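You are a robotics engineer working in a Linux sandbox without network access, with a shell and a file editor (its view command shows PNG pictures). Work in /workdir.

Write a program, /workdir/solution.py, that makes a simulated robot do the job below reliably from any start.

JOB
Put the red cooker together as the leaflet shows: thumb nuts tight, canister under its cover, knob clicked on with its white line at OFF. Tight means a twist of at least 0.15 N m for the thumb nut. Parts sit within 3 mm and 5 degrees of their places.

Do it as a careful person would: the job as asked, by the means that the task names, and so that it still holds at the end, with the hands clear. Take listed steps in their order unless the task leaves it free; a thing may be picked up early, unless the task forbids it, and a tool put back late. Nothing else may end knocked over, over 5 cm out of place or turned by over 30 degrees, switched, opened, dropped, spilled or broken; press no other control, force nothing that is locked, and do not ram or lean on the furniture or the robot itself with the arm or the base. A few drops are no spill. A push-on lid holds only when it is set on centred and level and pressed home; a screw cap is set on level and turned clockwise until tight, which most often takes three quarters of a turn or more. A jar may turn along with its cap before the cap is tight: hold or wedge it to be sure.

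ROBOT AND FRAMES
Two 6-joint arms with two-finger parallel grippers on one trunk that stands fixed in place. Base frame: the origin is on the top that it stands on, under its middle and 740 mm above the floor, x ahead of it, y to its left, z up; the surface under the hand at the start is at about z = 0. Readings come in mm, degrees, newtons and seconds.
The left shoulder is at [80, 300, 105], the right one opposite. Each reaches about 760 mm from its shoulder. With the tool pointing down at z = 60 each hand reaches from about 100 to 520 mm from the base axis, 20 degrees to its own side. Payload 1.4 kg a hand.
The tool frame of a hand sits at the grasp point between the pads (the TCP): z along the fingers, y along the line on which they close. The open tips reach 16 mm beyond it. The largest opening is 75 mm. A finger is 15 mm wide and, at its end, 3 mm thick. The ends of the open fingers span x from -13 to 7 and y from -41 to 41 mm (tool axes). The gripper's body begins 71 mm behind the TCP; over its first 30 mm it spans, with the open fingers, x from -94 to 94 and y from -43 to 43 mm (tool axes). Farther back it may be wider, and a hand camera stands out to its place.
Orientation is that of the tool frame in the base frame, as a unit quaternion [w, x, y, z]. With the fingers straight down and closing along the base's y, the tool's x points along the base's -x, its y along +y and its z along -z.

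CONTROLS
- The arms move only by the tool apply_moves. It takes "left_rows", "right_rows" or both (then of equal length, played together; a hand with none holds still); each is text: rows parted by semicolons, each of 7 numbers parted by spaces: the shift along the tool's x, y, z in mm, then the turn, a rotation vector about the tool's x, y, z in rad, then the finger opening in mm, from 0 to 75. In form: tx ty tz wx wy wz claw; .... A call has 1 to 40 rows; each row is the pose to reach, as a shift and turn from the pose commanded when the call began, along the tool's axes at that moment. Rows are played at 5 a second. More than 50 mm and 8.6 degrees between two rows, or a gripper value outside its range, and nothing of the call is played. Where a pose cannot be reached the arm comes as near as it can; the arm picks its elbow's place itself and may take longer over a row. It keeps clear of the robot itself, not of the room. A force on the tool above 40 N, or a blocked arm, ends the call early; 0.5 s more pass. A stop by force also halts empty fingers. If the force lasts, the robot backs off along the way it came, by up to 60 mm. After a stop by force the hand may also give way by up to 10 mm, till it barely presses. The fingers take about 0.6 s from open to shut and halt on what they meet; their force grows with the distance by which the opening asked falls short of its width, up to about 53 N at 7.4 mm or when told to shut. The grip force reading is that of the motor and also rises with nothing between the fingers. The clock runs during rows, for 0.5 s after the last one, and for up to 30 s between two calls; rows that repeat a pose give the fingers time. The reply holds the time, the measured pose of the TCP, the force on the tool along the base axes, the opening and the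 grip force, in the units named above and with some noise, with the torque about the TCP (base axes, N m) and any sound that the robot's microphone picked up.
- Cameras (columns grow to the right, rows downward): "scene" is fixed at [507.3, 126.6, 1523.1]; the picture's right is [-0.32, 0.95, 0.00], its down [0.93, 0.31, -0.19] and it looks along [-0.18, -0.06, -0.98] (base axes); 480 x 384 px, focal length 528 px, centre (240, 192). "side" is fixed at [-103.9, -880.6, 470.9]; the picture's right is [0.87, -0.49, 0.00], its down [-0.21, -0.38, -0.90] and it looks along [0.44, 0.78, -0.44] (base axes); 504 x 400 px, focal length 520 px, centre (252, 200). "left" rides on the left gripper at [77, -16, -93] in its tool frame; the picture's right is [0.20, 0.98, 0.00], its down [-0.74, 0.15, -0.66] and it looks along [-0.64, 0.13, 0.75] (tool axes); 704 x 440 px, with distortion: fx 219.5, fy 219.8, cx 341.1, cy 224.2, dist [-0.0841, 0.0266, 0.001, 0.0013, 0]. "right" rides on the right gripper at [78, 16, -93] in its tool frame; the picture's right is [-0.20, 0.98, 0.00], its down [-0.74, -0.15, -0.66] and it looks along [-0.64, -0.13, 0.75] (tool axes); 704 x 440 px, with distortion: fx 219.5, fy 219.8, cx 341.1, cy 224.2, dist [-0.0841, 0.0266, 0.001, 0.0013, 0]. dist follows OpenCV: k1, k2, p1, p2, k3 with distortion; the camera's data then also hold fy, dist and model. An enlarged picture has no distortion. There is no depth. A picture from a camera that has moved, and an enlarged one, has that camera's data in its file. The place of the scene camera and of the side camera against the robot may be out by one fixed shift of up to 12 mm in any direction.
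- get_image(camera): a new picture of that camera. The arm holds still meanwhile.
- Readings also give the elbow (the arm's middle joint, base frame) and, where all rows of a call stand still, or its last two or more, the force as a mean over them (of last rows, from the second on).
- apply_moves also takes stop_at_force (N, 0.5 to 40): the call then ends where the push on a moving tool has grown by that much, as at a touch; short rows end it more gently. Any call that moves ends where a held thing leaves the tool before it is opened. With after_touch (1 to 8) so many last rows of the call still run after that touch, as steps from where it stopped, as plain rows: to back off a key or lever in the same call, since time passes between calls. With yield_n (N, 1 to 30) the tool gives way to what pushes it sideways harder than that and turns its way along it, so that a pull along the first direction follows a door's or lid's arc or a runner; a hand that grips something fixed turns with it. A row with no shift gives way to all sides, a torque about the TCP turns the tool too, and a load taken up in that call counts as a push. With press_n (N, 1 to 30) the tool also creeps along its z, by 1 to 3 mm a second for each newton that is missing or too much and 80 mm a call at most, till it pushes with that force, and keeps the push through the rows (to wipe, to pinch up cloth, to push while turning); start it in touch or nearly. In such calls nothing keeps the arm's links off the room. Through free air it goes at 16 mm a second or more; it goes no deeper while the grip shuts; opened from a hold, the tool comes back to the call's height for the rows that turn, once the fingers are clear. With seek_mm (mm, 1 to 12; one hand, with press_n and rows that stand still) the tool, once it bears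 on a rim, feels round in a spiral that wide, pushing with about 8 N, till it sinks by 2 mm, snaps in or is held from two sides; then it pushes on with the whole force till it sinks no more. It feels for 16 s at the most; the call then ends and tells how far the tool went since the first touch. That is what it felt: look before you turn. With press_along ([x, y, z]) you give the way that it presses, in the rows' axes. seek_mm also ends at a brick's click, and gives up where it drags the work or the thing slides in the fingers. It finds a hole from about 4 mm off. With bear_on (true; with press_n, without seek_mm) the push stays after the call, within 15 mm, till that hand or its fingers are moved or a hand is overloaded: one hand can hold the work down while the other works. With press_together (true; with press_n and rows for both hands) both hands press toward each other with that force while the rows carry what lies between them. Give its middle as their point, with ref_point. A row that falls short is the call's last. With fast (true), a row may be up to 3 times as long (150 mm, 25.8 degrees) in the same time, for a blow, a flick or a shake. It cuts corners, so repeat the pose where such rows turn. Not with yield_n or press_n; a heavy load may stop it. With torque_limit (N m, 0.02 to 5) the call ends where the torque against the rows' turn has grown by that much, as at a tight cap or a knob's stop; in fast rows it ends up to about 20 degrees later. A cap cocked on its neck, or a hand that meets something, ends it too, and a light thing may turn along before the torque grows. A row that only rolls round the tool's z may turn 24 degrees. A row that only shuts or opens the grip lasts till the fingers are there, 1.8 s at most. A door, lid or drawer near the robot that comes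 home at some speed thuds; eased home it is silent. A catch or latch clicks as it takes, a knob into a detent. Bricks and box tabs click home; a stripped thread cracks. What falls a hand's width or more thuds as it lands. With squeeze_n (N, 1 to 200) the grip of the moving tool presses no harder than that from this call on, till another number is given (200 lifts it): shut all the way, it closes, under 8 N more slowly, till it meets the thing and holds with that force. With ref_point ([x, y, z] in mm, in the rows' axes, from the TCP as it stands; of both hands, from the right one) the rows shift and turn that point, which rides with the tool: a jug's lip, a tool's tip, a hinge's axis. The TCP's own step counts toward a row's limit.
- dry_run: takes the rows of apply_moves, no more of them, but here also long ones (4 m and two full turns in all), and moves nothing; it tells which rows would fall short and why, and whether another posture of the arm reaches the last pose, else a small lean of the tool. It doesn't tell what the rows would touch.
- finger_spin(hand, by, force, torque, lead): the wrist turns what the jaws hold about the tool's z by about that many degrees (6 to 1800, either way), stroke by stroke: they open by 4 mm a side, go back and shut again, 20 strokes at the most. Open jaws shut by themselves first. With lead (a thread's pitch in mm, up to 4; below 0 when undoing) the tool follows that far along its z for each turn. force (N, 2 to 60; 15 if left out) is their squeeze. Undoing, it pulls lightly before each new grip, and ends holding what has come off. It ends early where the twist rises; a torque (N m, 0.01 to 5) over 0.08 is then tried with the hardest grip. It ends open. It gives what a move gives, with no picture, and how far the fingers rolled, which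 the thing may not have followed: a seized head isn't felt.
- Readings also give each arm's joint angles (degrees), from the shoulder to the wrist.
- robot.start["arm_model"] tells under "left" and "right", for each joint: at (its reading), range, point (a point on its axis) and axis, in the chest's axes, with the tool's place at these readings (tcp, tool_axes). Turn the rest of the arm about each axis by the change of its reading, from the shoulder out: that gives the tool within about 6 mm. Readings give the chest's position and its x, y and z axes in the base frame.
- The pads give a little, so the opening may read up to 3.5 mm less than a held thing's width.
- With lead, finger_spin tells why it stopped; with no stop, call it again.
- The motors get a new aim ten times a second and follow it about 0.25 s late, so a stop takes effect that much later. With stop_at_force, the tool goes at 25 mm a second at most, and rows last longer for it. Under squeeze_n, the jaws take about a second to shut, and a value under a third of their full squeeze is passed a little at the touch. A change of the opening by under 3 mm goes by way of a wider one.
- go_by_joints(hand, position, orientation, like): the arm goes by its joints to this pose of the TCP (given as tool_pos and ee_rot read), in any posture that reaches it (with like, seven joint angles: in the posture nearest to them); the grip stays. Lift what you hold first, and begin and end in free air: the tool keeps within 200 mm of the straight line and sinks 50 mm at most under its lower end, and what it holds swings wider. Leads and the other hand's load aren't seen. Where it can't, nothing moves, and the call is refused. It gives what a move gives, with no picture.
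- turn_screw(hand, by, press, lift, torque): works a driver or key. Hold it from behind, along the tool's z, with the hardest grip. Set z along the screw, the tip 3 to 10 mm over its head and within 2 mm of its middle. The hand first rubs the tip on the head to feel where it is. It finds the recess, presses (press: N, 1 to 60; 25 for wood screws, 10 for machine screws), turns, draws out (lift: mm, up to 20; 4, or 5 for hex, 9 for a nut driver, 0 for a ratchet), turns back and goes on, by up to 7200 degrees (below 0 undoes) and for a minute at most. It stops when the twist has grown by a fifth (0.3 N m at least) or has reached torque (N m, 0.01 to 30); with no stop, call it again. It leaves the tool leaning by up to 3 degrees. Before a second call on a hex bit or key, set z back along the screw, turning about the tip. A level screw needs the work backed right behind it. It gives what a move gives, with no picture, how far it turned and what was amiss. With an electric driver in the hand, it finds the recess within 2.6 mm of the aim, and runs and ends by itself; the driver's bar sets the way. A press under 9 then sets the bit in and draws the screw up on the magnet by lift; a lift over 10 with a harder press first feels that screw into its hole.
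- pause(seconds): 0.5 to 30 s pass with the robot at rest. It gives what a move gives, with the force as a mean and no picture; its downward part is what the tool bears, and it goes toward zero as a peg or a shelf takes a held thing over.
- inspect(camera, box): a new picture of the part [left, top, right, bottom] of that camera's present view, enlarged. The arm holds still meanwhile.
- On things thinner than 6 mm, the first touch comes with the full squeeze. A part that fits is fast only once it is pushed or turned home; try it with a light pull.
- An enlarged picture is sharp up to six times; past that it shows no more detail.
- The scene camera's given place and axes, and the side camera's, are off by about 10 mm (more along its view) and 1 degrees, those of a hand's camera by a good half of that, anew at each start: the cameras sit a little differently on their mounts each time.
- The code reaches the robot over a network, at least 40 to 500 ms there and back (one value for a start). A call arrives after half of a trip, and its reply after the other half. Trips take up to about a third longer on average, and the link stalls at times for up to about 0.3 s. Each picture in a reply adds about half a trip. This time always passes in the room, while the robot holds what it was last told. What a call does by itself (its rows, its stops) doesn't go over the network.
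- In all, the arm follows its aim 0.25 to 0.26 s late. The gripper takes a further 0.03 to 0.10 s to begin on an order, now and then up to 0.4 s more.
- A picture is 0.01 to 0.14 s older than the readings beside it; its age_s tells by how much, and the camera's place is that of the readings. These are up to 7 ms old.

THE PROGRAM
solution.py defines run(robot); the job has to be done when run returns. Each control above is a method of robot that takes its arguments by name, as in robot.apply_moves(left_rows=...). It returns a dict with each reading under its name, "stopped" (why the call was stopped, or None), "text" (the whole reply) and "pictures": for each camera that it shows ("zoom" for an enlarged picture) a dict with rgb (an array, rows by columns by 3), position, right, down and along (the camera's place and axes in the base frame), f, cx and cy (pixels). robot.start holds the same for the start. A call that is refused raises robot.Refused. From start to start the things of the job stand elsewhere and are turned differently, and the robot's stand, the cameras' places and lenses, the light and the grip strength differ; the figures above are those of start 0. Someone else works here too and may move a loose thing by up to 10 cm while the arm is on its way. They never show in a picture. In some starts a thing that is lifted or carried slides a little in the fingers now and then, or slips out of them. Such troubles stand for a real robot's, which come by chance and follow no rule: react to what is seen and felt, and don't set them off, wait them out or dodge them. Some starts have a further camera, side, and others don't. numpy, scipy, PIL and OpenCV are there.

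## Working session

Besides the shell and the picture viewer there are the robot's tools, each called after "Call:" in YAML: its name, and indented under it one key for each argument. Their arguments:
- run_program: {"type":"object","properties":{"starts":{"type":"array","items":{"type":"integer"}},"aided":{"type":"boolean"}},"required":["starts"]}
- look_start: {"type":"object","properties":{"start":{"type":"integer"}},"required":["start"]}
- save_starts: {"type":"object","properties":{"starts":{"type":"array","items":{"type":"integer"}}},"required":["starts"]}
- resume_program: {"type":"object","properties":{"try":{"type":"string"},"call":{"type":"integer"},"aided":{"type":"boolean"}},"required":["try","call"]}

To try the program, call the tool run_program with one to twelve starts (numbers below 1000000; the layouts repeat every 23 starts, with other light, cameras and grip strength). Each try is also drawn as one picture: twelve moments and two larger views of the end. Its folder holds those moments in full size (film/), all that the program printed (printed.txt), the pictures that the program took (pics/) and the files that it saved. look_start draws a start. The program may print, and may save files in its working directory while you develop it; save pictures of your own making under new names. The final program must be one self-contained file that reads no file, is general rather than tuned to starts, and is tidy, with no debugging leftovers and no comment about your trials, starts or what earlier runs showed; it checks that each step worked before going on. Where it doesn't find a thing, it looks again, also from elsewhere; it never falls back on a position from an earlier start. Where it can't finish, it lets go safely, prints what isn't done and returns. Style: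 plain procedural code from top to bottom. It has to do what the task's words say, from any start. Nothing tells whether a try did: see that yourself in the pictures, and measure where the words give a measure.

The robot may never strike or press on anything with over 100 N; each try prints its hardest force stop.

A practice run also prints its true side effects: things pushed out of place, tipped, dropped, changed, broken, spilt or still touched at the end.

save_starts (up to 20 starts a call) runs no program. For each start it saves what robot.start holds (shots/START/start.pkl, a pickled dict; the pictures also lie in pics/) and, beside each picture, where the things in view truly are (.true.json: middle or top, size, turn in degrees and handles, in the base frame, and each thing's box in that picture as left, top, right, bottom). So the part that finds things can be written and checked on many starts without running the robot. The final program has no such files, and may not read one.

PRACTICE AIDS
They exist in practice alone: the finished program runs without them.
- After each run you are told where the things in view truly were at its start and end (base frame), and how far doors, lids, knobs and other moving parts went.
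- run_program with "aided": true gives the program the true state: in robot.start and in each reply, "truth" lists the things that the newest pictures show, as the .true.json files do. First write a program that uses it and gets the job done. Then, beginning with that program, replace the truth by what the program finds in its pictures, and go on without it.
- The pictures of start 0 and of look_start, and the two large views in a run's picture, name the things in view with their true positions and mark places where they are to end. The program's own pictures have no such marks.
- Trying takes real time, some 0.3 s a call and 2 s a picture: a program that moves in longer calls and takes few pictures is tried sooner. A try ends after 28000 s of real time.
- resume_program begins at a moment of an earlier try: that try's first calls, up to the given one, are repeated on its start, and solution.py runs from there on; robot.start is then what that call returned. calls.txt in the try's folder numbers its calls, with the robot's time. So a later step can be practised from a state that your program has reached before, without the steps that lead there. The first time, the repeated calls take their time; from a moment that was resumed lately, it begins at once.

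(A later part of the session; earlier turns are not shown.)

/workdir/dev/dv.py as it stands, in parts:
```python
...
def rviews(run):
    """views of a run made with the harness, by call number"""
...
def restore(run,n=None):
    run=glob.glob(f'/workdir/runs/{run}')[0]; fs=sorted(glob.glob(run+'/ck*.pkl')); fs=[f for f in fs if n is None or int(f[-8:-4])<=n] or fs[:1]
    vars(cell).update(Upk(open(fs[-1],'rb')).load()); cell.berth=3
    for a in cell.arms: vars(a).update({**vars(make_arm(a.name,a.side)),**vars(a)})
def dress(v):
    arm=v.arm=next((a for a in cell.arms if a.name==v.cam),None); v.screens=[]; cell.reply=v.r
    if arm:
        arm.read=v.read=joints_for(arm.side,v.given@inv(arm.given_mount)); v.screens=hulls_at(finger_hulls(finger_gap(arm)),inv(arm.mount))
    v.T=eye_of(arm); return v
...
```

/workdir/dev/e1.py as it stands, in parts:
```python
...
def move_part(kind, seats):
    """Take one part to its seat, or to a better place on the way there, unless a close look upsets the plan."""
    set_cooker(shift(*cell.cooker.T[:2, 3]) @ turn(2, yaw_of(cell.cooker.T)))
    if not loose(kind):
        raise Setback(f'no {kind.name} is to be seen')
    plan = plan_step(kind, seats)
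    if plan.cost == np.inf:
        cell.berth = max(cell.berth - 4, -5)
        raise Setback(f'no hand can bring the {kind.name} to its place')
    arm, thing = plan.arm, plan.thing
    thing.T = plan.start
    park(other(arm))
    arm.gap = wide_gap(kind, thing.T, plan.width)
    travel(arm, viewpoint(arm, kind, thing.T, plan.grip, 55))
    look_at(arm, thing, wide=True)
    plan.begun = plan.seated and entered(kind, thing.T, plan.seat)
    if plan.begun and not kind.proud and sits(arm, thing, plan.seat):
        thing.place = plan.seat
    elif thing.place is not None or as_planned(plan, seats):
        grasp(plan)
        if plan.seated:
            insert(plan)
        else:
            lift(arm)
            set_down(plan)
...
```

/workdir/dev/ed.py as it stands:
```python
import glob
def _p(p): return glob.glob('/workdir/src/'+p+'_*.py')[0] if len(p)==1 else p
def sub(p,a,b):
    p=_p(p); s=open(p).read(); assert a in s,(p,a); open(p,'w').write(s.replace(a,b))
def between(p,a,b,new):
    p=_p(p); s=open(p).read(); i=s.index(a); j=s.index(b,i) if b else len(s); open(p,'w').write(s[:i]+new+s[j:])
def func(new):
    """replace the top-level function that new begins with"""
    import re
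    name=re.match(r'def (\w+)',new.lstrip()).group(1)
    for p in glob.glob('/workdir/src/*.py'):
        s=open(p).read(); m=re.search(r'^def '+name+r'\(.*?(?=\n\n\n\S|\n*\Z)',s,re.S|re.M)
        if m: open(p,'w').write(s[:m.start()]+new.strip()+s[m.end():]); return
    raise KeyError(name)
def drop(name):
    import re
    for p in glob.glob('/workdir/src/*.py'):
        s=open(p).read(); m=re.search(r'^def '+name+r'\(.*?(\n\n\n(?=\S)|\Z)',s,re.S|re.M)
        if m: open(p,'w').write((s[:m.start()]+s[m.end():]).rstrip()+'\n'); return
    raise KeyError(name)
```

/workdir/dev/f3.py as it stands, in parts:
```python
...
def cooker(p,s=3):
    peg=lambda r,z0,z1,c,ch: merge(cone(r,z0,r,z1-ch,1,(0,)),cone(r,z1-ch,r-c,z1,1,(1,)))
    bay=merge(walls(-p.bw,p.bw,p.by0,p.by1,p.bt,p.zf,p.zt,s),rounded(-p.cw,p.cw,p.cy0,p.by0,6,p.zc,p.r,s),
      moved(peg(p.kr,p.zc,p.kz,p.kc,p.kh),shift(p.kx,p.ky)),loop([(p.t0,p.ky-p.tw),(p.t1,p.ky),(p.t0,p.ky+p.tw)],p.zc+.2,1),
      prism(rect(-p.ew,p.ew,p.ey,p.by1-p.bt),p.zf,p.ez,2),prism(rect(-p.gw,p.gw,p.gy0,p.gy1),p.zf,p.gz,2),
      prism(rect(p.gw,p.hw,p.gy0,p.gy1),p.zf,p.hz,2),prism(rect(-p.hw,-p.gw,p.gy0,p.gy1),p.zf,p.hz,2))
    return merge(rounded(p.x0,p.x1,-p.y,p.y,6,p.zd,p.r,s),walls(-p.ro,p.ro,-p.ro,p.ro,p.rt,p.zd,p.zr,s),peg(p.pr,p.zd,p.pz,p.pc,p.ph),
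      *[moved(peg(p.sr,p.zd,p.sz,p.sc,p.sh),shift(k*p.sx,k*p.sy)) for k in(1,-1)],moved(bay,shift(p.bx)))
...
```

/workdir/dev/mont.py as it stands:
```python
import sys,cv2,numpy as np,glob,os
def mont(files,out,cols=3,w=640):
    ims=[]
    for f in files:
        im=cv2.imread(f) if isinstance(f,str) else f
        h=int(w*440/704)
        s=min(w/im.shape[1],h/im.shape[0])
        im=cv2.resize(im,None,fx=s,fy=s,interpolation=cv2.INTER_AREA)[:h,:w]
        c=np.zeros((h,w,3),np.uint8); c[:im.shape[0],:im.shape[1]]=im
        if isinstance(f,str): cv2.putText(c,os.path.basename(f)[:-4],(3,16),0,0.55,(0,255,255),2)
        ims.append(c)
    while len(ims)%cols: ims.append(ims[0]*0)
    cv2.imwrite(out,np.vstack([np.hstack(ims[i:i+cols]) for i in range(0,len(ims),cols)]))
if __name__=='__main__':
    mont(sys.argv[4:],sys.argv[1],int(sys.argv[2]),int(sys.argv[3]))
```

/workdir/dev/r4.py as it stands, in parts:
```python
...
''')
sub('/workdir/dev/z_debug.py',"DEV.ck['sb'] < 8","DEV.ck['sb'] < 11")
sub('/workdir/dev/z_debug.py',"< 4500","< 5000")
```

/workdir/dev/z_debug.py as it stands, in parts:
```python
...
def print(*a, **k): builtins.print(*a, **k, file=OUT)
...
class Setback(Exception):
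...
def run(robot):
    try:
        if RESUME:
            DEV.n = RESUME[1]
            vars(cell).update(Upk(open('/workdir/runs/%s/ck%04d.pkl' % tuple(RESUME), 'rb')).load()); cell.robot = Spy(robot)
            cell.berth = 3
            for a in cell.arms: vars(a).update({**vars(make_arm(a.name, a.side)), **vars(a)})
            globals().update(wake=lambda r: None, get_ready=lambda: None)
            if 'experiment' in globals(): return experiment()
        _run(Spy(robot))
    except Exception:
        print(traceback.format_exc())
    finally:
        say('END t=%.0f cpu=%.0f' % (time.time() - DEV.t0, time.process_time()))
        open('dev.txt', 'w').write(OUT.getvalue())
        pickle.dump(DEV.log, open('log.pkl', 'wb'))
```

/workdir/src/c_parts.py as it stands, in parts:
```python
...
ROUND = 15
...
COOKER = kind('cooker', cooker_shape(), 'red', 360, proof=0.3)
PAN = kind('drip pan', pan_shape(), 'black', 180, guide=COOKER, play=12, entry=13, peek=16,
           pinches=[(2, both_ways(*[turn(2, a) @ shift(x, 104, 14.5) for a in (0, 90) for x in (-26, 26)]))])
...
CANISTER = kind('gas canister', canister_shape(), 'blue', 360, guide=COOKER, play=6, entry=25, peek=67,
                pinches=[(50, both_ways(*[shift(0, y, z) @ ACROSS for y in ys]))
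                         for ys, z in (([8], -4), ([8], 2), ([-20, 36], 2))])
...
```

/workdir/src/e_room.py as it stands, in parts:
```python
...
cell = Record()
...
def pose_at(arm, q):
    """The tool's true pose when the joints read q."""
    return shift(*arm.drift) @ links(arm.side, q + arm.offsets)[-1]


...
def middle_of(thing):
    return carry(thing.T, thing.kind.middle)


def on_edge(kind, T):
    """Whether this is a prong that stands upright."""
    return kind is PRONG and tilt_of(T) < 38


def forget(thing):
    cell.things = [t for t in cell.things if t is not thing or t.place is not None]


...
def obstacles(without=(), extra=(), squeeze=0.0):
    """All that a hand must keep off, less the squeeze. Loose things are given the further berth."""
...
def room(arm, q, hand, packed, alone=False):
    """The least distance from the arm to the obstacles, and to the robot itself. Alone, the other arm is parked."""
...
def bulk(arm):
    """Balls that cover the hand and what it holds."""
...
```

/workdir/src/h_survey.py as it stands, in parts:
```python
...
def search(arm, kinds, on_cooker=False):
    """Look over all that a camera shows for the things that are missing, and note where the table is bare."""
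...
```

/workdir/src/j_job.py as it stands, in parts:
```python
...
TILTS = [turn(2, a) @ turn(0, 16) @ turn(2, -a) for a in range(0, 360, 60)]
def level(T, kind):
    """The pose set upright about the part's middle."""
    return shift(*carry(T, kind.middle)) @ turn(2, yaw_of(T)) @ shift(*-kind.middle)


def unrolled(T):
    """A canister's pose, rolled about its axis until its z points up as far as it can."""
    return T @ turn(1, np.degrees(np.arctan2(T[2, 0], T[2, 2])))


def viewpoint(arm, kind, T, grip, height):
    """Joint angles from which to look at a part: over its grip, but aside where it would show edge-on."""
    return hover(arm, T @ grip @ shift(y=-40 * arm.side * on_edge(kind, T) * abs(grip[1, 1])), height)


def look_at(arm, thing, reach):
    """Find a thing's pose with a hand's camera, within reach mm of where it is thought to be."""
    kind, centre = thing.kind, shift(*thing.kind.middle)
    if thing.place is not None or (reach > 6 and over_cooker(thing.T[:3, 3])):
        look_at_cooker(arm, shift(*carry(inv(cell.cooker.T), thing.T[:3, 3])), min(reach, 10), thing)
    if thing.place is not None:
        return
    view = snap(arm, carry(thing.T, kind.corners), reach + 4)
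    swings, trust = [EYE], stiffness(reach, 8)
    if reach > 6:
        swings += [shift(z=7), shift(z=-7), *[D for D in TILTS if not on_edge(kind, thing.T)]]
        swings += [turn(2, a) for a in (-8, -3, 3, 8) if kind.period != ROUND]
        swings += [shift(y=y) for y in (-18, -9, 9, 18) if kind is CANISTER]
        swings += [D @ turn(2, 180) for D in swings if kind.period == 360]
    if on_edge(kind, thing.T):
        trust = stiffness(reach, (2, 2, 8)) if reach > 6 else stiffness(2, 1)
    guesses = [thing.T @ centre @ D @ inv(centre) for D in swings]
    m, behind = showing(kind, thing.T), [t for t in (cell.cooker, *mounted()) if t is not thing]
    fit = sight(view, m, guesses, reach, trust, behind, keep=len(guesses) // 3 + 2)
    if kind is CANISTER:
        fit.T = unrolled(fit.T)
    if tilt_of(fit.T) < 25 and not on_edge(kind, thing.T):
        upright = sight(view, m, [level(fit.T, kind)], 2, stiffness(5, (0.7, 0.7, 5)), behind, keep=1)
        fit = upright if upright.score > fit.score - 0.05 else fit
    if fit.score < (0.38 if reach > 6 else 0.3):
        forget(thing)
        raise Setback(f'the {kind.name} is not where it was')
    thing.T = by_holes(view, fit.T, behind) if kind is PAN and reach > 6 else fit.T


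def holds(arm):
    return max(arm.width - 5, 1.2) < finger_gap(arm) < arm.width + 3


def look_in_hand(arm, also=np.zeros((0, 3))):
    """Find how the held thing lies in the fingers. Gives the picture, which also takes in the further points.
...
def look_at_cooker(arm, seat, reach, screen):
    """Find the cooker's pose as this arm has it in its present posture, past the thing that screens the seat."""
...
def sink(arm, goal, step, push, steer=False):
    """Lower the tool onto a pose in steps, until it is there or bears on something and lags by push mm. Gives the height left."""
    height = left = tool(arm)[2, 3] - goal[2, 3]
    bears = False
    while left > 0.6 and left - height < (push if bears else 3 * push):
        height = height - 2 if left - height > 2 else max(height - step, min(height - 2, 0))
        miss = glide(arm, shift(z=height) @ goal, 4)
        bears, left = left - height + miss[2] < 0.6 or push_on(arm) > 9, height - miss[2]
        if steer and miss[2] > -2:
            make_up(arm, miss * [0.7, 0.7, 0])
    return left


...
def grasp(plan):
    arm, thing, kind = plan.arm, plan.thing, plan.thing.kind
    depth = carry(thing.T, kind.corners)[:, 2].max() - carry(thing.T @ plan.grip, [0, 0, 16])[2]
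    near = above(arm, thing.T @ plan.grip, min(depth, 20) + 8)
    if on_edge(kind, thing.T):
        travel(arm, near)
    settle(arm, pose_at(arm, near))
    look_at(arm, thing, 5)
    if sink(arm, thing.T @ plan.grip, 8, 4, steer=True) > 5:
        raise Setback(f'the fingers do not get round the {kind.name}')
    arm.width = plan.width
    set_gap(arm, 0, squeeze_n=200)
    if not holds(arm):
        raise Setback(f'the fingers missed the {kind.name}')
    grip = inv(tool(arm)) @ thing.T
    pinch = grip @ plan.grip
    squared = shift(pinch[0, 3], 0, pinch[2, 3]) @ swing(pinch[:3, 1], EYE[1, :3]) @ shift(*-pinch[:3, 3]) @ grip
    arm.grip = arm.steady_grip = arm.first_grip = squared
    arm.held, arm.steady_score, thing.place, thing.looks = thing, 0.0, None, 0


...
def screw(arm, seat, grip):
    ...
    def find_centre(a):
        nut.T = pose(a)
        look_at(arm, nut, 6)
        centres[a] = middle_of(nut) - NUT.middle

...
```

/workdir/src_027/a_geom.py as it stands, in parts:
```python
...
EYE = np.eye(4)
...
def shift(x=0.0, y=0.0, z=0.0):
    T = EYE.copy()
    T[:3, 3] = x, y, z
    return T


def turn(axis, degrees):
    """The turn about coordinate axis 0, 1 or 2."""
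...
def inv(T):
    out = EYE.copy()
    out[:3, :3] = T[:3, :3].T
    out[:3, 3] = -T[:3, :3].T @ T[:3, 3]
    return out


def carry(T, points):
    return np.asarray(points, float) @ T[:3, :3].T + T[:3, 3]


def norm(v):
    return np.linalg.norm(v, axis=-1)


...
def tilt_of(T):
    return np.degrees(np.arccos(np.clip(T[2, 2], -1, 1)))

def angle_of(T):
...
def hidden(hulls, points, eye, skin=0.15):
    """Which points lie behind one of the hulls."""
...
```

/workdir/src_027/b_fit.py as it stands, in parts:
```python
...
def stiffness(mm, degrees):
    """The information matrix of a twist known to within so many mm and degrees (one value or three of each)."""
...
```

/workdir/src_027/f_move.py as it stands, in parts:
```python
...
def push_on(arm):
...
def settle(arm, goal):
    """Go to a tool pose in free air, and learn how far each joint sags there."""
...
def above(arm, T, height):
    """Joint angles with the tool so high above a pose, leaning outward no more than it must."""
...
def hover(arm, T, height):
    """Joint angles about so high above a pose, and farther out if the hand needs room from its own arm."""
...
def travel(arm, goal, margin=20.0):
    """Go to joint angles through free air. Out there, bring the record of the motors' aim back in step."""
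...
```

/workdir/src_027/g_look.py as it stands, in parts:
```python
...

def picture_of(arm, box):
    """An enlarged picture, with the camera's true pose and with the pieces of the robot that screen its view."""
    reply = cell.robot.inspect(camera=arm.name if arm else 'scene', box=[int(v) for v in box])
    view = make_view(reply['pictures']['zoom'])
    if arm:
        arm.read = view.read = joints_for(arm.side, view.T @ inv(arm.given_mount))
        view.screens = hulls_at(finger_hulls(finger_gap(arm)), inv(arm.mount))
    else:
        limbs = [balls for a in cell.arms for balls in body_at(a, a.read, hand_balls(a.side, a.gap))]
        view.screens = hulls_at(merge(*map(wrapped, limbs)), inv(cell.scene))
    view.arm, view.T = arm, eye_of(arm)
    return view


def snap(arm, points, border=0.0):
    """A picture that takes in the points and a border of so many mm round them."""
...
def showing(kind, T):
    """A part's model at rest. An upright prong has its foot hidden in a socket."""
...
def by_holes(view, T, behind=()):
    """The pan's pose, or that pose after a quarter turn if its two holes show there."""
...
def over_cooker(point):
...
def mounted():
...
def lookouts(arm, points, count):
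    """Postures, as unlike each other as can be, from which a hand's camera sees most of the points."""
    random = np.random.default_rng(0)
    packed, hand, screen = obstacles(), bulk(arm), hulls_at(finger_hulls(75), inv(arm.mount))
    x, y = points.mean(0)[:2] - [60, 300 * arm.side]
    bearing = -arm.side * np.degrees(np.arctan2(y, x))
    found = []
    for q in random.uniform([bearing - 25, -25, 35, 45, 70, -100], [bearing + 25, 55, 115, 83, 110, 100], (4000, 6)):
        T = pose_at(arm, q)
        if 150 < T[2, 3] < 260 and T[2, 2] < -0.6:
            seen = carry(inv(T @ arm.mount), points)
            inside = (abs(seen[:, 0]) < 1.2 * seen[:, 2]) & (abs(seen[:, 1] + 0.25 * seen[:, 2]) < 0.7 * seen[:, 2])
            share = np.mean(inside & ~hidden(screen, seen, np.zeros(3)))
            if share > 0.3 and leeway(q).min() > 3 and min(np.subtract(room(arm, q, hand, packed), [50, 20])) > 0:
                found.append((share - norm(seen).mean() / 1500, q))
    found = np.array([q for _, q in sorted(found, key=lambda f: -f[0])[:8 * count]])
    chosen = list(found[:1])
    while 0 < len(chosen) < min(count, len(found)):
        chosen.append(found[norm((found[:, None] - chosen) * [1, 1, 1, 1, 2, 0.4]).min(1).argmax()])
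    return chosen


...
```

```bash
cd /workdir/dev; cat > e2.py <<'EOF'
from ed import *
between('j', "def viewpoint(", "def holds(", '''def viewpoint(arm, kind, T, grip, height):
    """Joint angles from which to look at a part: over its grip or back from there, but aside where it would show edge-on."""
    pose = T @ grip @ shift(y=-40 * arm.side * on_edge(kind, T) * abs(grip[1, 1]))
    choices = [hover(arm, pose @ shift(z=-back), height - 0.6 * back) for back in (0, 25, 50)]
    hand, packed, points = bulk(arm), obstacles(), carry(T @ grip, [[-20, 0, 10], [0, 0, 10], [20, 0, 10]])
    return max(choices, key=lambda q: (min(*room(arm, q, hand, packed), 4), in_frame(seen_from(arm, q, points)).sum()))


def likely_poses(kind, T):
    """Poses in which a part may lie that was roughly seen at pose T, and how far to trust them."""
    centre, aloft = shift(*kind.middle), over_cooker(T[:3, 3])
    may_lean = (kind.radius < 50 or aloft) and not on_edge(kind, T)
    swings = [EYE] + [D for D in TILTS if may_lean] + [turn(2, a) for a in (-8, -3, 3, 8) if kind.period != ROUND]
    swings += [shift(y=y) for y in (-18, -9, 9, 18) if kind is CANISTER]
    poses = [T @ centre @ D @ inv(centre) for D in swings] + [shift(z=h * (7 if aloft else 4)) @ T for h in (1, -1)]
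    poses += [pose @ centre @ turn(2, 180) @ inv(centre) for pose in poses if kind.period == 360]
    axes = np.kron(np.eye(2), T[:3, :3])
    return poses, axes.T @ stiffness((20, 20, 20 if aloft else 3), 8 if may_lean else (2, 2, 8)) @ axes


def look_at(arm, thing, widely=False):
    """Find a thing's pose with a hand's camera, close to where it is thought to be or else more widely."""
    kind = thing.kind
    if thing.place is not None or (widely and over_cooker(thing.T[:3, 3])):
        look_at_cooker(arm, shift(*carry(inv(cell.cooker.T), thing.T[:3, 3])), 10 if widely else 5, thing)
    if thing.place is not None:
        return
    if widely:
        reach, (guesses, trust) = max(20, 0.35 * kind.radius), likely_poses(kind, thing.T)
    else:
        reach, guesses, trust = 7, [thing.T], stiffness(2, 1) if on_edge(kind, thing.T) else stiffness(5, 8)
    view = snap(arm, carry(thing.T, kind.corners), reach + 4)
    m, behind = showing(kind, thing.T), [t for t in (cell.cooker, *mounted()) if t is not thing]
    fit = sight(view, m, guesses, reach, trust, behind, keep=len(guesses) // 3 + 2)
    if kind is CANISTER:
        fit.T = unrolled(fit.T)
    if tilt_of(fit.T) < 25 and not on_edge(kind, thing.T):
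        upright = sight(view, m, [level(fit.T, kind)], 2, stiffness((5, 5, 3), (0.7, 0.7, 5)), behind, keep=1)
        fit = upright if upright.score > fit.score - 0.05 else fit
    if fit.score > (0.38 if widely else 0.3):
        thing.T = by_holes(view, fit.T, behind) if kind is PAN and widely else fit.T
    elif widely:
        forget(thing)
        raise Setback(f'the {kind.name} is not where it was')
    else:
        look_at(arm, thing, widely=True)


''')
sub('j', "look_at(arm, thing, wide=True)", "look_at(arm, thing, widely=True)")
sub('j', "look_at(arm, nut, 6)", "look_at(arm, nut)")
sub('j', '''    near = above(arm, thing.T @ plan.grip, min(depth, 20) + 8)
    if on_edge(kind, thing.T):
        travel(arm, near)
    settle(arm, pose_at(arm, near))
    look_at(arm, thing, 5)
''', '''    for again in False, True:
        was, near = thing.T, above(arm, thing.T @ plan.grip, min(depth, 20) + 8)
        if on_edge(kind, was) and not again:
            travel(arm, near)
        settle(arm, pose_at(arm, near))
        look_at(arm, thing)
        if angle_of(inv(was) @ thing.T) > 30:
            raise Setback(f'the {kind.name} lies otherwise than it seemed')
        if norm((thing.T - was)[:2, 3]) < 6:
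            break
''')
sub('j', '''        bears, left = left - height + miss[2] < 0.6 or push_on(arm) > 9, height - miss[2]
''', '''        stalls = left - height + miss[2] < 0.6 and (push_on(arm) > 4 or not steer)
        bears, left = stalls or push_on(arm) > 9, height - miss[2]
''')
sub('g', '''            seen = carry(inv(T @ arm.mount), points)
            inside = (abs(seen[:, 0]) < 1.2 * seen[:, 2]) & (abs(seen[:, 1] + 0.25 * seen[:, 2]) < 0.7 * seen[:, 2])
            share = np.mean(inside & ~hidden(screen, seen, np.zeros(3)))
''', '''            seen = seen_from(arm, q, points)
            share = np.mean(in_frame(seen) & ~hidden(screen, seen, np.zeros(3)))
''')
sub('g', '''def picture_of(arm, box):''', '''def seen_from(arm, q, points):
    """The points in the frame of a hand's camera when the joints read q."""
    return carry(inv(pose_at(arm, q) @ arm.mount), points)


def in_frame(seen):
    """Which points in the frame of a hand's camera lie well within its picture, short of the gripper's body."""
    return (abs(seen[:, 0]) < 1.2 * seen[:, 2]) & (abs(seen[:, 1] + 0.25 * seen[:, 2]) < 0.7 * seen[:, 2])


def picture_of(arm, box):''')
sub('/workdir/dev/dv.py', "cell.berth=3\n", "cell.berth=3\n    for t in cell.things: t.looks=0\n")
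sub('/workdir/dev/z_debug.py', "            cell.berth = 3\n", "            cell.berth = 3\n            for t in cell.things: t.looks = 0\n")
EOF
python3 e2.py; cat > p20.py <<'EOF'
from dv import *
# replay far and near looks with the present code
kinds=sys.argv[1].split(',')
for run in sys.argv[2:]:
  for rd in sorted(glob.glob('/workdir/runs/'+run)):
    rn=os.path.basename(rd); L,V=rviews(rn)
    cks=[int(f[-8:-4]) for f in sorted(glob.glob(rd+'/ck*.pkl'))]
    for a,b in zip(cks,cks[1:]+[9999]):
        vs=[v for n,v in V.items() if a<n<=b and 'look_at' in v.who][:2]
        if not vs: continue
        restore(rn,a); v=dress(vs[0])
        old=[[e[3] for e in L if e[0]==w.n and e[1]=='fit' and e[2]=='look_at'][-1] for w in vs]
        p=(v.T@old[0]['seen'])[:3,3]
        th=min([t for t in cell.things if t.place is None and t.kind is not COOKER],key=lambda t:norm(t.T[:3,3]-p))
        if kinds!=['all'] and th.kind.name.split()[-1] not in kinds: continue
        T0=th.T; res=[]; sc=[]
        _s=sight
        def sight(*a,**k):
            f=_s(*a,**k); sc.append(f.score); return f
        for w,wide in zip(vs,(True,False)):
            dress(w); snap=lambda *a,**k:w
            try: look_at(w.arm,th,wide); res.append((middle_of(th),sc[-1],tilt_of(th.T)))
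            except Setback as e: res.append((middle_of(th)*np.nan,sc[-1],0)); break
        sight=_s
        o=[carry(dress(w).T@f['seen'],th.kind.middle) for w,f in zip(vs,old)]
        print(rn[-2:],vs[0].n,th.kind.name.split()[-1],'t%.0f'%tilt_of(T0),'old',['%.2f'%f['score'] for f in old],(o[0]-carry(T0,th.kind.middle)).round(0),(o[-1]-o[0]).round(1),'new',['%.2f/%.0f'%r[1:] for r in res],(res[-1][0]-res[0][0]).round(1),'near new-old',(res[-1][0]-o[-1]).round(1),flush=True)
        for w in vs: w.slopes={}
EOF
(timeout 550 python3 p20.py nut,cover '027_start[57]*' > ../tmp/o1.txt 2>&1 &); timeout 550 python3 p20.py nut,cover '027_start8*'; sleep 5; cat ../tmp/o1.txt
```

```text
Traceback (most recent call last):
  File "/workdir/dev/p20.py", line 22, in <module>
    try: look_at(w.arm,th,wide); res.append((middle_of(th),sc[-1],tilt_of(th.T)))
         ~~~~~~~^^^^^^^^^^^^^^^
  File "/workdir/src/j_job.py", line 49, in look_at
    view = snap(arm, carry(thing.T, kind.corners), reach + 4)
  File "/workdir/src/g_look.py", line 51, in snap
    return picture_of(arm, np.r_[middle - half, middle + half])
  File "/workdir/src/g_look.py", line 27, in picture_of
    reply = cell.robot.inspect(camera=arm.name if arm else 'scene', box=[int(v) for v in box])
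            ^^^^^^^^^^^^^^^^^^
AttributeError: 'NoneType' object has no attribute 'inspect'Traceback (most recent call last):
  File "/workdir/dev/p20.py", line 22, in <module>
    try: look_at(w.arm,th,wide); res.append((middle_of(th),sc[-1],tilt_of(th.T)))
         ~~~~~~~^^^^^^^^^^^^^^^
  File "/workdir/src/j_job.py", line 49, in look_at
    view = snap(arm, carry(thing.T, kind.corners), reach + 4)
  File "/workdir/src/g_look.py", line 51, in snap
    return picture_of(arm, np.r_[middle - half, middle + half])
  File "/workdir/src/g_look.py", line 27, in picture_of
    reply = cell.robot.inspect(camera=arm.name if arm else 'scene', box=[int(v) for v in box])
            ^^^^^^^^^^^^^^^^^^
AttributeError: 'NoneType' object has no attribute 'inspect'
```

```bash
cd /workdir/dev; sed -i 's/^from dv import \*/from dv import *\nimport dv/; s/dress(w); snap=lambda/dress(w); dv.sight=sight; dv.snap=lambda/; s/^        sight=_s/        dv.sight=sight=_s/' p20.py
(timeout 550 python3 p20.py nut,cover '027_start[57]*' > ../tmp/o1.txt 2>&1 &); timeout 550 python3 p20.py nut,cover '027_start8*'; sleep 25; cat ../tmp/o1.txt
```

```text
80 127 nut t0 old ['0.64', '0.67'] [-7. -5. -1.] [-0.2  0.  -0.2] new ['0.63/1', '0.66/1'] [-0.2  0.1 -0.2] near new-old [ 0. -0. -0.]
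80 151 nut t1 old ['0.71', '0.74'] [ 6. -0.  1.] [-0.1 -0.2  0.2] new ['0.73/0', '0.76/0'] [-0.2 -0.2  0.2] near new-old [ 0. -0. -0.]
80 248 nut t0 old ['0.63', '0.64'] [-7. -6. -3.] [-0.3  0.4 -0.4] new ['0.64/0', '0.65/0'] [-0.3  0.4 -0.4] near new-old [-0.  0.  0.]
80 273 nut t1 old ['0.73', '0.75'] [ 5. -0.  1.] [-0.2 -0.3 -0.6] new ['0.74/0', '0.76/0'] [-0.2 -0.3 -0.7] near new-old [ 0. -0. -0.]
80 372 nut t0 old ['0.66', '0.71'] [ 1.  0. -1.] [-0.6 -0.9  0.2] new ['0.68/0', '0.71/0'] [-0.6 -0.9  0.2] near new-old [ 0.  0. -0.]
80 794 cover t0 old ['0.85', '0.84'] [-5. -0. -1.] [-1.1 -0.1 -0.5] new ['0.85/0', '0.84/0'] [-1.1 -0.1 -0.5] near new-old [-0. -0. -0.]
82 128 nut t0 old ['0.66', '0.68'] [-9. -2. -2.] [ 0.  -0.  -0.4] new ['0.67/1', '0.68/1'] [ 0.1 -0.1 -0.4] near new-old [-0. -0.  0.]
82 287 nut t0 old ['0.74'] [-8. -7. -7.] [0. 0. 0.] new ['0.74/1'] [0. 0. 0.] near new-old [ 0. -0. -0.]
82 289 nut t1 old ['0.75', '0.75'] [-1. -2. -1.] [ 0.3  0.7 -0.2] new ['0.75/0', '0.75/1'] [ 0.3  0.7 -0.2] near new-old [-0. -0.  0.]
82 315 nut t0 old ['0.75', '0.74'] [ 3. -7.  6.] [-0.1 -0.  -0.3] new ['0.74/0', '0.75/1'] [-0.1 -0.1 -0.3] near new-old [-0. -0. -0.]
82 1043 cover t0 old ['0.87'] [-12.   4.  10.] [0. 0. 0.] new ['0.87/0'] [0. 0. 0.] near new-old [-0.  0. -0.]
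82 1045 cover t0 old ['0.86', '0.85'] [-0.  2. -0.] [ 0.2 -0.3 -0.6] new ['0.86/0', '0.85/0'] [ 0.2 -0.3 -0.6] near new-old [ 0. -0.  0.]
84 129 nut t0 old ['0.76'] [  1. -11.  -5.] [0. 0. 0.] new ['0.76/1'] [0. 0. 0.] near new-old [ 0. -0. -0.]
84 131 nut t1 old ['0.75', '0.77'] [-0. -1. -0.] [ 0.3  0.1 -0.2] new ['0.76/0', '0.77/1'] [ 0.2  0.1 -0.2] near new-old [-0.  0.  0.]
84 293 nut t0 old ['0.75', '0.76'] [ 0. -4.  2.] [-1.1 -0.4 -0.1] new ['0.75/0', '0.76/1'] [-1.1 -0.4 -0.1] near new-old [ 0. -0. -0.]
85 116 nut t0 old ['0.71', '0.74'] [-0.  0. -5.] [ 0.6 -0.  -0.6] new ['0.71/1', '0.75/1'] [ 0.6 -0.  -0.6] near new-old [-0.  0.  0.]
85 250 nut t0 old ['0.75', '0.75'] [1. 4. 1.] [ 0.4  0.3 -0.4] new ['0.76/1', '0.74/1'] [ 0.4  0.3 -0.4] near new-old [-0. -0.  0.]
87 134 nut t0 old ['0.75'] [ 2. -6. 12.] [0. 0. 0.] new ['0.75/1'] [0. 0. 0.] near new-old [ 0.  0. -0.]
87 136 nut t1 old ['0.23'] [ 11. -17.   6.] [0. 0. 0.] new ['0.22/0'] [nan nan nan] near new-old [nan nan nan]
87 149 nut t0 old ['0.73'] [ 2. -8. 13.] [0. 0. 0.] new ['0.73/1'] [0. 0. 0.] near new-old [ 0. -0. -0.]
87 151 nut t1 old ['0.75', '0.73'] [0. 1. 1.] [-1.1  1.2 -1.7] new ['0.75/1', '0.73/2'] [-1.1  1.1 -1.8] near new-old [ 0. -0. -0.]
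87 280 nut t0 old ['0.74'] [ -4.  -8. -11.] [0. 0. 0.] new ['0.74/1'] [0. 0. 0.] near new-old [-0.1 -0.   0.2]
87 282 nut t1 old ['0.73', '0.71'] [-2. -2. -2.] [2.  1.6 2.3] new ['0.73/1', '0.71/0'] [2.1 1.6 2.2] near new-old [-0.  0.  0.]
87 307 nut t0 old ['0.71'] [  5.  -9. -15.] [0. 0. 0.] new ['0.30/0'] [nan nan nan] near new-old [nan nan nan]
87 309 nut t1 old ['0.71', '0.75'] [ 1.  1. -0.] [-0.4 -0.2 -0.7] new ['0.73/1', '0.77/1'] [-0.4 -0.2 -0.7] near new-old [-0.  0.  0.]
87 778 cover t0 old ['0.42'] [ -1.   4. -16.] [0. 0. 0.] new ['0.39/2'] [0. 0. 0.] near new-old [-11.1   4.4  17.6]
87 780 cover t17 old ['0.45'] [-4.  5. -8.] [0. 0. 0.] new ['0.45/15'] [0. 0. 0.] near new-old [-1.3 -2.1  1.8]
87 790 cover t15 old ['0.36'] [-15.  12.   8.] [0. 0. 0.] new ['0.37/12'] [0. 0. 0.] near new-old [-4.4 -1.4 -0.6]
87 793 cover t12 old ['0.92'] [ 4.  1. 15.] [0. 0. 0.] new ['0.43/12'] [0. 0. 0.] near new-old [  0.3   8.  -17.9]
87 795 cover t1 old ['0.51'] [ 16. -15.  24.] [0. 0. 0.] new ['0.51/5'] [0. 0. 0.] near new-old [-3.6  0.8 -0.6]
87 797 cover t5 old ['0.63'] [-14.  22. -34.] [0. 0. 0.] new ['0.36/8'] [0. 0. 0.] near new-old [-24.3  -7.   24.9]
87 799 cover t1 old ['0.92'] [ 3. -8. 13.] [0. 0. 0.] new ['0.92/1'] [0. 0. 0.] near new-old [ 0. -0. -0.]
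87 801 cover t1 old ['0.92', '0.92'] [ 0. -1.  0.] [-1.9 -0.  -1. ] new ['0.92/1', '0.92/1'] [-1.9 -0.  -1. ] near new-old [-0. -0.  0.]
89 126 nut t0 old ['0.74', '0.02'] [-2. -4. -7.] [2.7 4.2 4.9] new ['0.74/0', '0.02/0'] [nan nan nan] near new-old [nan nan nan]
89 142 nut t0 old ['0.73', '0.74'] [-3. -4. -8.] [0.3 0.6 0.1] new ['0.73/0', '0.74/1'] [0.3 0.6 0.1] near new-old [-0.  0.  0.]
89 331 nut t0 old ['0.69', '0.71'] [-3. -4. -7.] [-0.4 -0.2 -0. ] new ['0.70/0', '0.72/0'] [-0.4 -0.2 -0.1] near new-old [-0. -0.  0.]
89 367 nut t0 old ['0.67'] [ 4. -7. 11.] [0. 0. 0.] new ['0.67/1'] [0. 0. 0.] near new-old [-0. -0.  0.]
89 369 nut t1 old ['0.68', '0.66'] [0. 1. 0.] [-0.1 -1.  -0.8] new ['0.67/1', '0.66/2'] [-0.1 -1.  -0.8] near new-old [-0. -0. -0.]
89 1145 cover t0 old ['0.84', '0.85'] [-1. -1. -1.] [-1.2  1.  -0.4] new ['0.84/0', '0.85/0'] [-1.2  1.  -0.4] near new-old [ 0. -0.  0.]
53 152 nut t0 old ['0.79'] [ 4. -2. 12.] [0. 0. 0.] new ['0.78/1'] [0. 0. 0.] near new-old [ 0. -0. -0.]
53 154 nut t1 old ['0.79', '0.80'] [-0. -0.  2.] [-0.1  0.4 -2. ] new ['0.79/1', '0.80/1'] [-0.1  0.4 -2. ] near new-old [-0.  0.  0.]
53 252 nut t0 old ['0.70', '0.75'] [-2. -8. -8.] [-0.3  0.3 -1.1] new ['0.70/0', '0.75/0'] [-0.2  0.3 -1.1] near new-old [-0. -0.  0.]
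53 276 nut t0 old ['0.74'] [ 7. -9.  8.] [0. 0. 0.] new ['0.74/1'] [0. 0. 0.] near new-old [ 0. -0. -0.]
53 278 nut t1 old ['0.73', '0.74'] [0. 0. 0.] [-0.3 -0.2 -0.2] new ['0.73/1', '0.74/1'] [-0.3 -0.2 -0.2] near new-old [ 0. -0. -0.]
53 776 cover t0 old ['0.84'] [-3.  2. 20.] [0. 0. 0.] new ['0.84/1'] [0. 0. 0.] near new-old [ 0. -0. -0.]
53 778 cover t1 old ['0.87', '0.82'] [-1. -1.  1.] [-0.2  0.  -1.8] new ['0.87/1', '0.82/1'] [-0.2  0.  -1.8] near new-old [-0. -0.  0.]
55 128 nut t0 old ['0.74'] [ -4.   3. -14.] [0. 0. 0.] new ['0.47/1'] [0. 0. 0.] near new-old [-3.2  2.4  4.7]
55 130 nut t1 old ['0.73'] [11. -6. 14.] [0. 0. 0.] new ['0.73/1'] [0. 0. 0.] near new-old [ 0. -0. -0.]
55 132 nut t1 old ['0.61'] [10. -7. 18.] [0. 0. 0.] new ['0.61/4'] [0. 0. 0.] near new-old [ 1.5 -1.  -1.2]
55 134 nut t4 old ['0.73'] [-13.   7. -18.] [0. 0. 0.] new ['0.25/0'] [nan nan nan] near new-old [nan nan nan]
55 136 nut t1 old ['0.73', '0.74'] [-1. -1.  0.] [-1.   0.1 -0.3] new ['0.72/1', '0.74/1'] [-1.   0.1 -0.3] near new-old [ 0. -0. -0.]
55 228 nut t0 old ['0.70', '0.17'] [ 9. -0. -4.] [-1.4  0.3  2.4] new ['0.70/0', '0.69/1'] [ 2. -0.  6.] near new-old [ 3.4 -0.3  3.6]
55 240 nut t0 old ['0.03'] [ -9.  -7. -15.] [0. 0. 0.] new ['0.04/0'] [nan nan nan] near new-old [nan nan nan]
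55 250 nut t0 old ['0.04'] [ -4.  -9. -15.] [0. 0. 0.] new ['0.04/0'] [nan nan nan] near new-old [nan nan nan]
55 260 nut t0 old ['0.04'] [ -3.  -1. -26.] [0. 0. 0.] new ['0.03/0'] [nan nan nan] near new-old [nan nan nan]
55 270 nut t0 old ['0.05'] [ -7. -16. -15.] [0. 0. 0.] new ['0.04/0'] [nan nan nan] near new-old [nan nan nan]
55 280 nut t0 old ['0.61'] [ -6.   0. -21.] [0. 0. 0.] new ['0.16/0'] [nan nan nan] near new-old [nan nan nan]
72 116 nut t0 old ['0.70', '0.71'] [-4. -2. -7.] [-0.9 -0.7 -0.4] new ['0.70/0', '0.71/1'] [-0.9 -0.8 -0.4] near new-old [ 0. -0. -0.]
72 219 nut t0 old ['0.74', '0.72'] [-2. -3. -8.] [-1.6 -0.4 -0.6] new ['0.72/0', '0.73/1'] [-1.7 -0.4 -0.6] near new-old [-0.  0.  0.]
72 659 cover t0 old ['0.87', '0.86'] [-4. -2. -3.] [-0.1  1.1  0.8] new ['0.87/1', '0.86/1'] [-0.1  1.1  0.8] near new-old [-0.  0.  0.]
73 135 nut t0 old ['0.75', '0.77'] [ 4. -6. -4.] [-0.1 -0.5 -0.5] new ['0.77/0', '0.76/0'] [-0.1 -0.5 -0.6] near new-old [-0.  0.  0.]
73 159 nut t1 old ['0.72', '0.70'] [ 3. -0.  5.] [-2.3 -0.7  0.1] new ['0.72/0', '0.71/0'] [-2.3 -0.7  0.1] near new-old [ 0. -0. -0.]
73 356 nut t0 old ['0.71', '0.72'] [ 1. -7. -5.] [ 0.  -0.2  0.2] new ['0.71/0', '0.72/0'] [ 0.  -0.2  0.2] near new-old [-0.  0.  0.]
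73 382 nut t1 old ['0.72', '0.70'] [3. 2. 7.] [ 0.6 -0.1 -0.7] new ['0.72/0', '0.70/1'] [ 0.6 -0.1 -0.7] near new-old [-0.  0.  0.]
73 895 cover t0 old ['0.87'] [-7.  3. 13.] [0. 0. 0.] new ['0.87/0'] [0. 0. 0.] near new-old [ 0.  0. -0.]
73 897 cover t0 old ['0.87', '0.86'] [ 0. -0.  0.] [-0.1 -1.1 -0.6] new ['0.87/0', '0.86/0'] [-0.1 -1.1 -0.6] near new-old [ 0. -0. -0.]
75 115 nut t0 old ['0.76', '0.78'] [ 1. -3.  2.] [-0.2 -0.8 -0.5] new ['0.76/1', '0.79/1'] [-0.2 -0.8 -0.5] near new-old [-0.  0.  0.]
75 255 nut t0 old ['0.78', '0.78'] [ 4.  1. -6.] [-0.2  0.1  0. ] new ['0.77/0', '0.77/1'] [-0.2  0.1  0. ] near new-old [ 0. -0. -0.]
79 136 nut t0 old ['0.48', '0.41'] [-0. -6. -6.] [-0.   0.4 -0.4] new ['0.47/7', '0.39/7'] [-0.2  0.5 -0.5] near new-old [-1.2  1.1  0.9]
79 213 nut t0 old ['0.70', '0.72'] [-5.  2.  3.] [-0.8 -0.7 -0.3] new ['0.71/0', '0.73/0'] [-0.8 -0.7 -0.3] near new-old [ 0.  0. -0.]
79 253 nut t2 old ['0.70', '0.72'] [ 4.  4. -2.] [ 0.9  0.3 -0.3] new ['0.69/0', '0.71/0'] [ 0.9  0.4 -0.2] near new-old [ 0. -0. -0.]
79 315 nut t0 old ['0.74', '0.69'] [ 1. -5. -6.] [-0.4 -0.   1. ] new ['0.74/0', '0.69/0'] [-0.4 -0.   1. ] near new-old [ 0. -0. -0.]
```

```bash
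cd /workdir/dev; cat > e3.py <<'EOF'
from ed import *
func('''
def likely_poses(kind, T):
    """Poses in which a part may lie that was roughly seen at pose T, and how far to trust them."""
    centre = shift(*kind.middle)
    may_lean = (kind.radius < 50 or over_cooker(T[:3, 3])) and not on_edge(kind, T)
    swings = [EYE] + [D for D in TILTS if may_lean] + [turn(2, a) for a in (-8, -3, 3, 8) if kind.period != ROUND]
    swings += [shift(y=y) for y in (-18, -9, 9, 18) if kind is CANISTER]
    poses = [T @ centre @ D @ inv(centre) for D in swings] + [shift(z=h) @ T for h in (-20, -13, -6, 6, 13, 20)]
    poses += [pose @ centre @ turn(2, 180) @ inv(centre) for pose in poses if kind.period == 360]
    return poses, stiffness(20, 8 if may_lean else (2, 2, 8))
''')
sub('j', "stiffness((5, 5, 3), (0.7, 0.7, 5))", "stiffness(5, (0.7, 0.7, 5))")
EOF
python3 e3.py
cat > cmp.awk <<'EOF'
{print}
EOF
(timeout 570 python3 p20.py all '027_start5*' '027_start7[59]' > ../tmp/o1.txt 2>&1 &); timeout 570 python3 p20.py all '027_start8[479]' > ../tmp/o2.txt 2>&1; sleep 20; cat ../tmp/o1.txt ../tmp/o2.txt | wc -l;  cat ../tmp/o1.txt ../tmp/o2.txt | python3 -c "
import sys,re
for l in sys.stdin:
    m=re.search(r'new-old \[(.*)\]',l)
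    if not m or not max(abs(float(x)) for x in m.group(1).split())<0.8: print(l.rstrip())"
```

```text
135
53 610 prong t0 old ['0.77'] [-2. -5. 11.] [0. 0. 0.] new ['0.82/1'] [0. 0. 0.] near new-old [ 2.7  2.3 -8.4]
53 612 prong t1 old ['0.77', '0.64'] [-1. -1.  1.] [-0.   2.1  0.5] new ['0.83/1', '0.76/1'] [ 0.8  1.1 -0.6] near new-old [ 3.5  1.2 -8.8]
53 685 knob t18 old ['0.37', '0.35'] [ 1.  2. -1.] [ 0.2 -2.3 -2.2] new ['0.37/18', '0.35/18'] [-0.3  0.  -0.4] near new-old [-1.   1.2  2. ]
55 132 nut t1 old ['0.61'] [10. -7. 18.] [0. 0. 0.] new ['0.61/4'] [0. 0. 0.] near new-old [ 1.2 -0.8 -1. ]
55 228 nut t0 old ['0.70', '0.17'] [ 9. -0. -4.] [-1.4  0.3  2.4] new ['0.70/0', '0.69/1'] [ 2. -0.  6.] near new-old [ 3.4 -0.3  3.6]
55 240 nut t0 old ['0.03'] [ -9.  -7. -15.] [0. 0. 0.] new ['0.03/0'] [nan nan nan] near new-old [nan nan nan]
55 250 nut t0 old ['0.04'] [ -4.  -9. -15.] [0. 0. 0.] new ['0.07/0'] [nan nan nan] near new-old [nan nan nan]
55 260 nut t0 old ['0.04'] [ -3.  -1. -26.] [0. 0. 0.] new ['0.04/0'] [nan nan nan] near new-old [nan nan nan]
55 270 nut t0 old ['0.05'] [ -7. -16. -15.] [0. 0. 0.] new ['0.09/0'] [nan nan nan] near new-old [nan nan nan]
55 280 nut t0 old ['0.61'] [ -6.   0. -21.] [0. 0. 0.] new ['0.61/3'] [0. 0. 0.] near new-old [ 0.8 -0.1 -0.7]
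75 442 cap t0 old ['0.78'] [-7.  6. -6.] [0. 0. 0.] new ['0.79/9'] [0. 0. 0.] near new-old [ 0.3  0.4 -1.7]
75 446 cap t1 old ['0.79'] [-0. -0.  0.] [0. 0. 0.] new ['0.79/8'] [0. 0. 0.] near new-old [ 0.3  0.4 -1.7]
75 450 cap t0 old ['0.80'] [ 0. -0.  0.] [0. 0. 0.] new ['0.80/8'] [0. 0. 0.] near new-old [ 0.3  0.4 -1.7]
75 454 cap t0 old ['0.79'] [-0. -0. -0.] [0. 0. 0.] new ['0.79/8'] [0. 0. 0.] near new-old [ 0.3  0.4 -1.7]
75 458 cap t0 old ['0.79'] [-0. -0.  0.] [0. 0. 0.] new ['0.79/8'] [0. 0. 0.] near new-old [ 0.3  0.4 -1.7]
75 462 cap t0 old ['0.79'] [-0. -0.  0.] [0. 0. 0.] new ['0.79/8'] [0. 0. 0.] near new-old [ 0.4  0.4 -1.6]
79 136 nut t0 old ['0.48', '0.41'] [-0. -6. -6.] [-0.   0.4 -0.4] new ['0.48/7', '0.40/7'] [-0.3  0.6 -0.3] near new-old [-1.2  1.1  0.9]
79 433 base t0 old ['0.33'] [-8. -1. -5.] [0. 0. 0.] new ['0.33/15'] [0. 0. 0.] near new-old [ 2.   0.4 -0.5]
79 435 base t15 old ['0.36', '0.26'] [-1. -0. -1.] [ 1.7 -0.5  0.3] new ['0.36/14', '0.26/14'] [ 2.  -0.5  0.8] near new-old [ 2.  -0.1  1. ]
79 703 prong t0 old ['0.78'] [-5. -7. 13.] [0. 0. 0.] new ['0.86/1'] [0. 0. 0.] near new-old [ 5.5  2.2 -5.1]
79 705 prong t2 old ['0.79', '0.79'] [-2. -1.  1.] [-1.9  2.1 -0.2] new ['0.86/0', '0.86/0'] [ 0.2  1.2 -0.7] near new-old [ 8.3  1.8 -6.1]
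79 945 prong t0 old ['0.79', '0.84'] [ 5.  8. -2.] [-0.9  0.9  0.3] new ['0.85/3', '0.81/3'] [-0.9  0.9  0.4] near new-old [-1.   0.7 -0.4]
79 980 prong t0 old ['0.71', '0.75'] [-3. -2.  4.] [-0.1 -0.1 -0.6] new ['0.68/1', '0.67/1'] [0.1 0.4 0.2] near new-old [-0.1 -0.4 -0.8]
84 608 prong t0 old ['0.78', '0.78'] [-1. -2.  3.] [ 0.5 -0.5 -0.4] new ['0.82/2', '0.75/3'] [ 0.5 -0.2 -0.2] near new-old [-0.   0.8 -0.3]
84 744 prong t3 old ['0.37'] [ 17.  19. -15.] [0. 0. 0.] new ['0.47/3'] [0. 0. 0.] near new-old [  1.2 -12.4 -16.1]
84 802 prong t0 old ['0.73'] [-2. -4. 13.] [0. 0. 0.] new ['0.78/1'] [0. 0. 0.] near new-old [ 6.9  2.1 -5.9]
84 857 prong t2 old ['0.74', '0.65'] [0. 0. 1.] [-1.6 -1.1  1.4] new ['0.78/0', '0.69/1'] [-0.5 -2.5  1.6] near new-old [ 7.8  1.  -5.8]
84 1144 prong t0 old ['0.76', '0.79'] [ 6. -1. -3.] [ 0.1 -1.1 -0.1] new ['0.87/2', '0.83/2'] [ 0.  -0.9  0.1] near new-old [-0.2  0.9 -0.6]
84 1522 prong t4 old ['0.38', '0.18'] [2. 3. 2.] [-0.8  2.  -3.7] new ['0.40/6', '0.30/0'] [nan nan nan] near new-old [nan nan nan]
84 1623 prong t0 old ['0.33'] [  5. -15.  -6.] [0. 0. 0.] new ['0.36/0'] [nan nan nan] near new-old [nan nan nan]
87 136 nut t1 old ['0.23'] [ 11. -17.   6.] [0. 0. 0.] new ['0.58/6'] [0. 0. 0.] near new-old [-5.6  7.1 18.6]
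87 421 base t0 old ['0.31'] [-8.  4. -3.] [0. 0. 0.] new ['0.31/12'] [0. 0. 0.] near new-old [ 1.6 -0.1  0.7]
87 423 base t12 old ['0.39', '0.28'] [-1. -1.  0.] [ 0.7 -0.  -1. ] new ['0.39/12', '0.28/12'] [ 1.7  0.1 -0.5] near new-old [1.9 0.1 0.9]
87 563 prong t6 old ['0.59'] [-0.  1. -0.] [0. 0. 0.] new ['0.66/2'] [0. 0. 0.] near new-old [ 2.2 -3.4 -4.9]
87 609 prong t0 old ['0.75', '0.62'] [-1. -6.  6.] [-0.1  0.6  0.6] new ['0.80/1', '0.69/1'] [ 0.7 -0.1  0.4] near new-old [ 2.5  0.5 -3. ]
87 778 cover t0 old ['0.42'] [ -1.   4. -16.] [0. 0. 0.] new ['0.45/1'] [0. 0. 0.] near new-old [ 17.3  -9.5 -26.5]
87 780 cover t17 old ['0.45'] [-4.  5. -8.] [0. 0. 0.] new ['0.45/15'] [0. 0. 0.] near new-old [-1.2 -2.1  1.7]
87 790 cover t15 old ['0.36'] [-15.  12.   8.] [0. 0. 0.] new ['0.37/12'] [0. 0. 0.] near new-old [-4.5 -2.2  0.2]
87 795 cover t1 old ['0.51'] [ 16. -15.  24.] [0. 0. 0.] new ['0.51/5'] [0. 0. 0.] near new-old [-3.8  0.8 -0.5]
87 797 cover t5 old ['0.63'] [-14.  22. -34.] [0. 0. 0.] new ['0.81/1'] [0. 0. 0.] near new-old [-4.4  0.1 -0. ]
89 126 nut t0 old ['0.74', '0.02'] [-2. -4. -7.] [2.7 4.2 4.9] new ['0.74/0', '0.03/0'] [nan nan nan] near new-old [nan nan nan]
89 558 cap t0 old ['0.79'] [-5. -6. -9.] [0. 0. 0.] new ['0.79/6'] [0. 0. 0.] near new-old [ 0.   0.3 -1. ]
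89 641 prong t5 old ['0.62', '0.60'] [-1.  1.  2.] [-0.4 -1.3 -0.7] new ['0.66/1', '0.68/1'] [-0.7 -1.5  0.6] near new-old [ 2.5 -0.4 -4.4]
89 691 prong t0 old ['0.74'] [ 1. -4. 13.] [0. 0. 0.] new ['0.80/1'] [0. 0. 0.] near new-old [ 4.6  2.4 -4.5]
89 693 prong t2 old ['0.72', '0.66'] [-1. -1.  2.] [-0.8  1.9  0.7] new ['0.77/1', '0.71/1'] [0.8 1.1 0.4] near new-old [ 6.4  1.4 -5.1]
89 926 prong t0 old ['0.76', '0.78'] [ 6.  5. -2.] [ 0.5 -0.7 -0.4] new ['0.81/3', '0.80/3'] [ 0.8 -0.6  0.6] near new-old [-0.9  0.6 -0.7]
```

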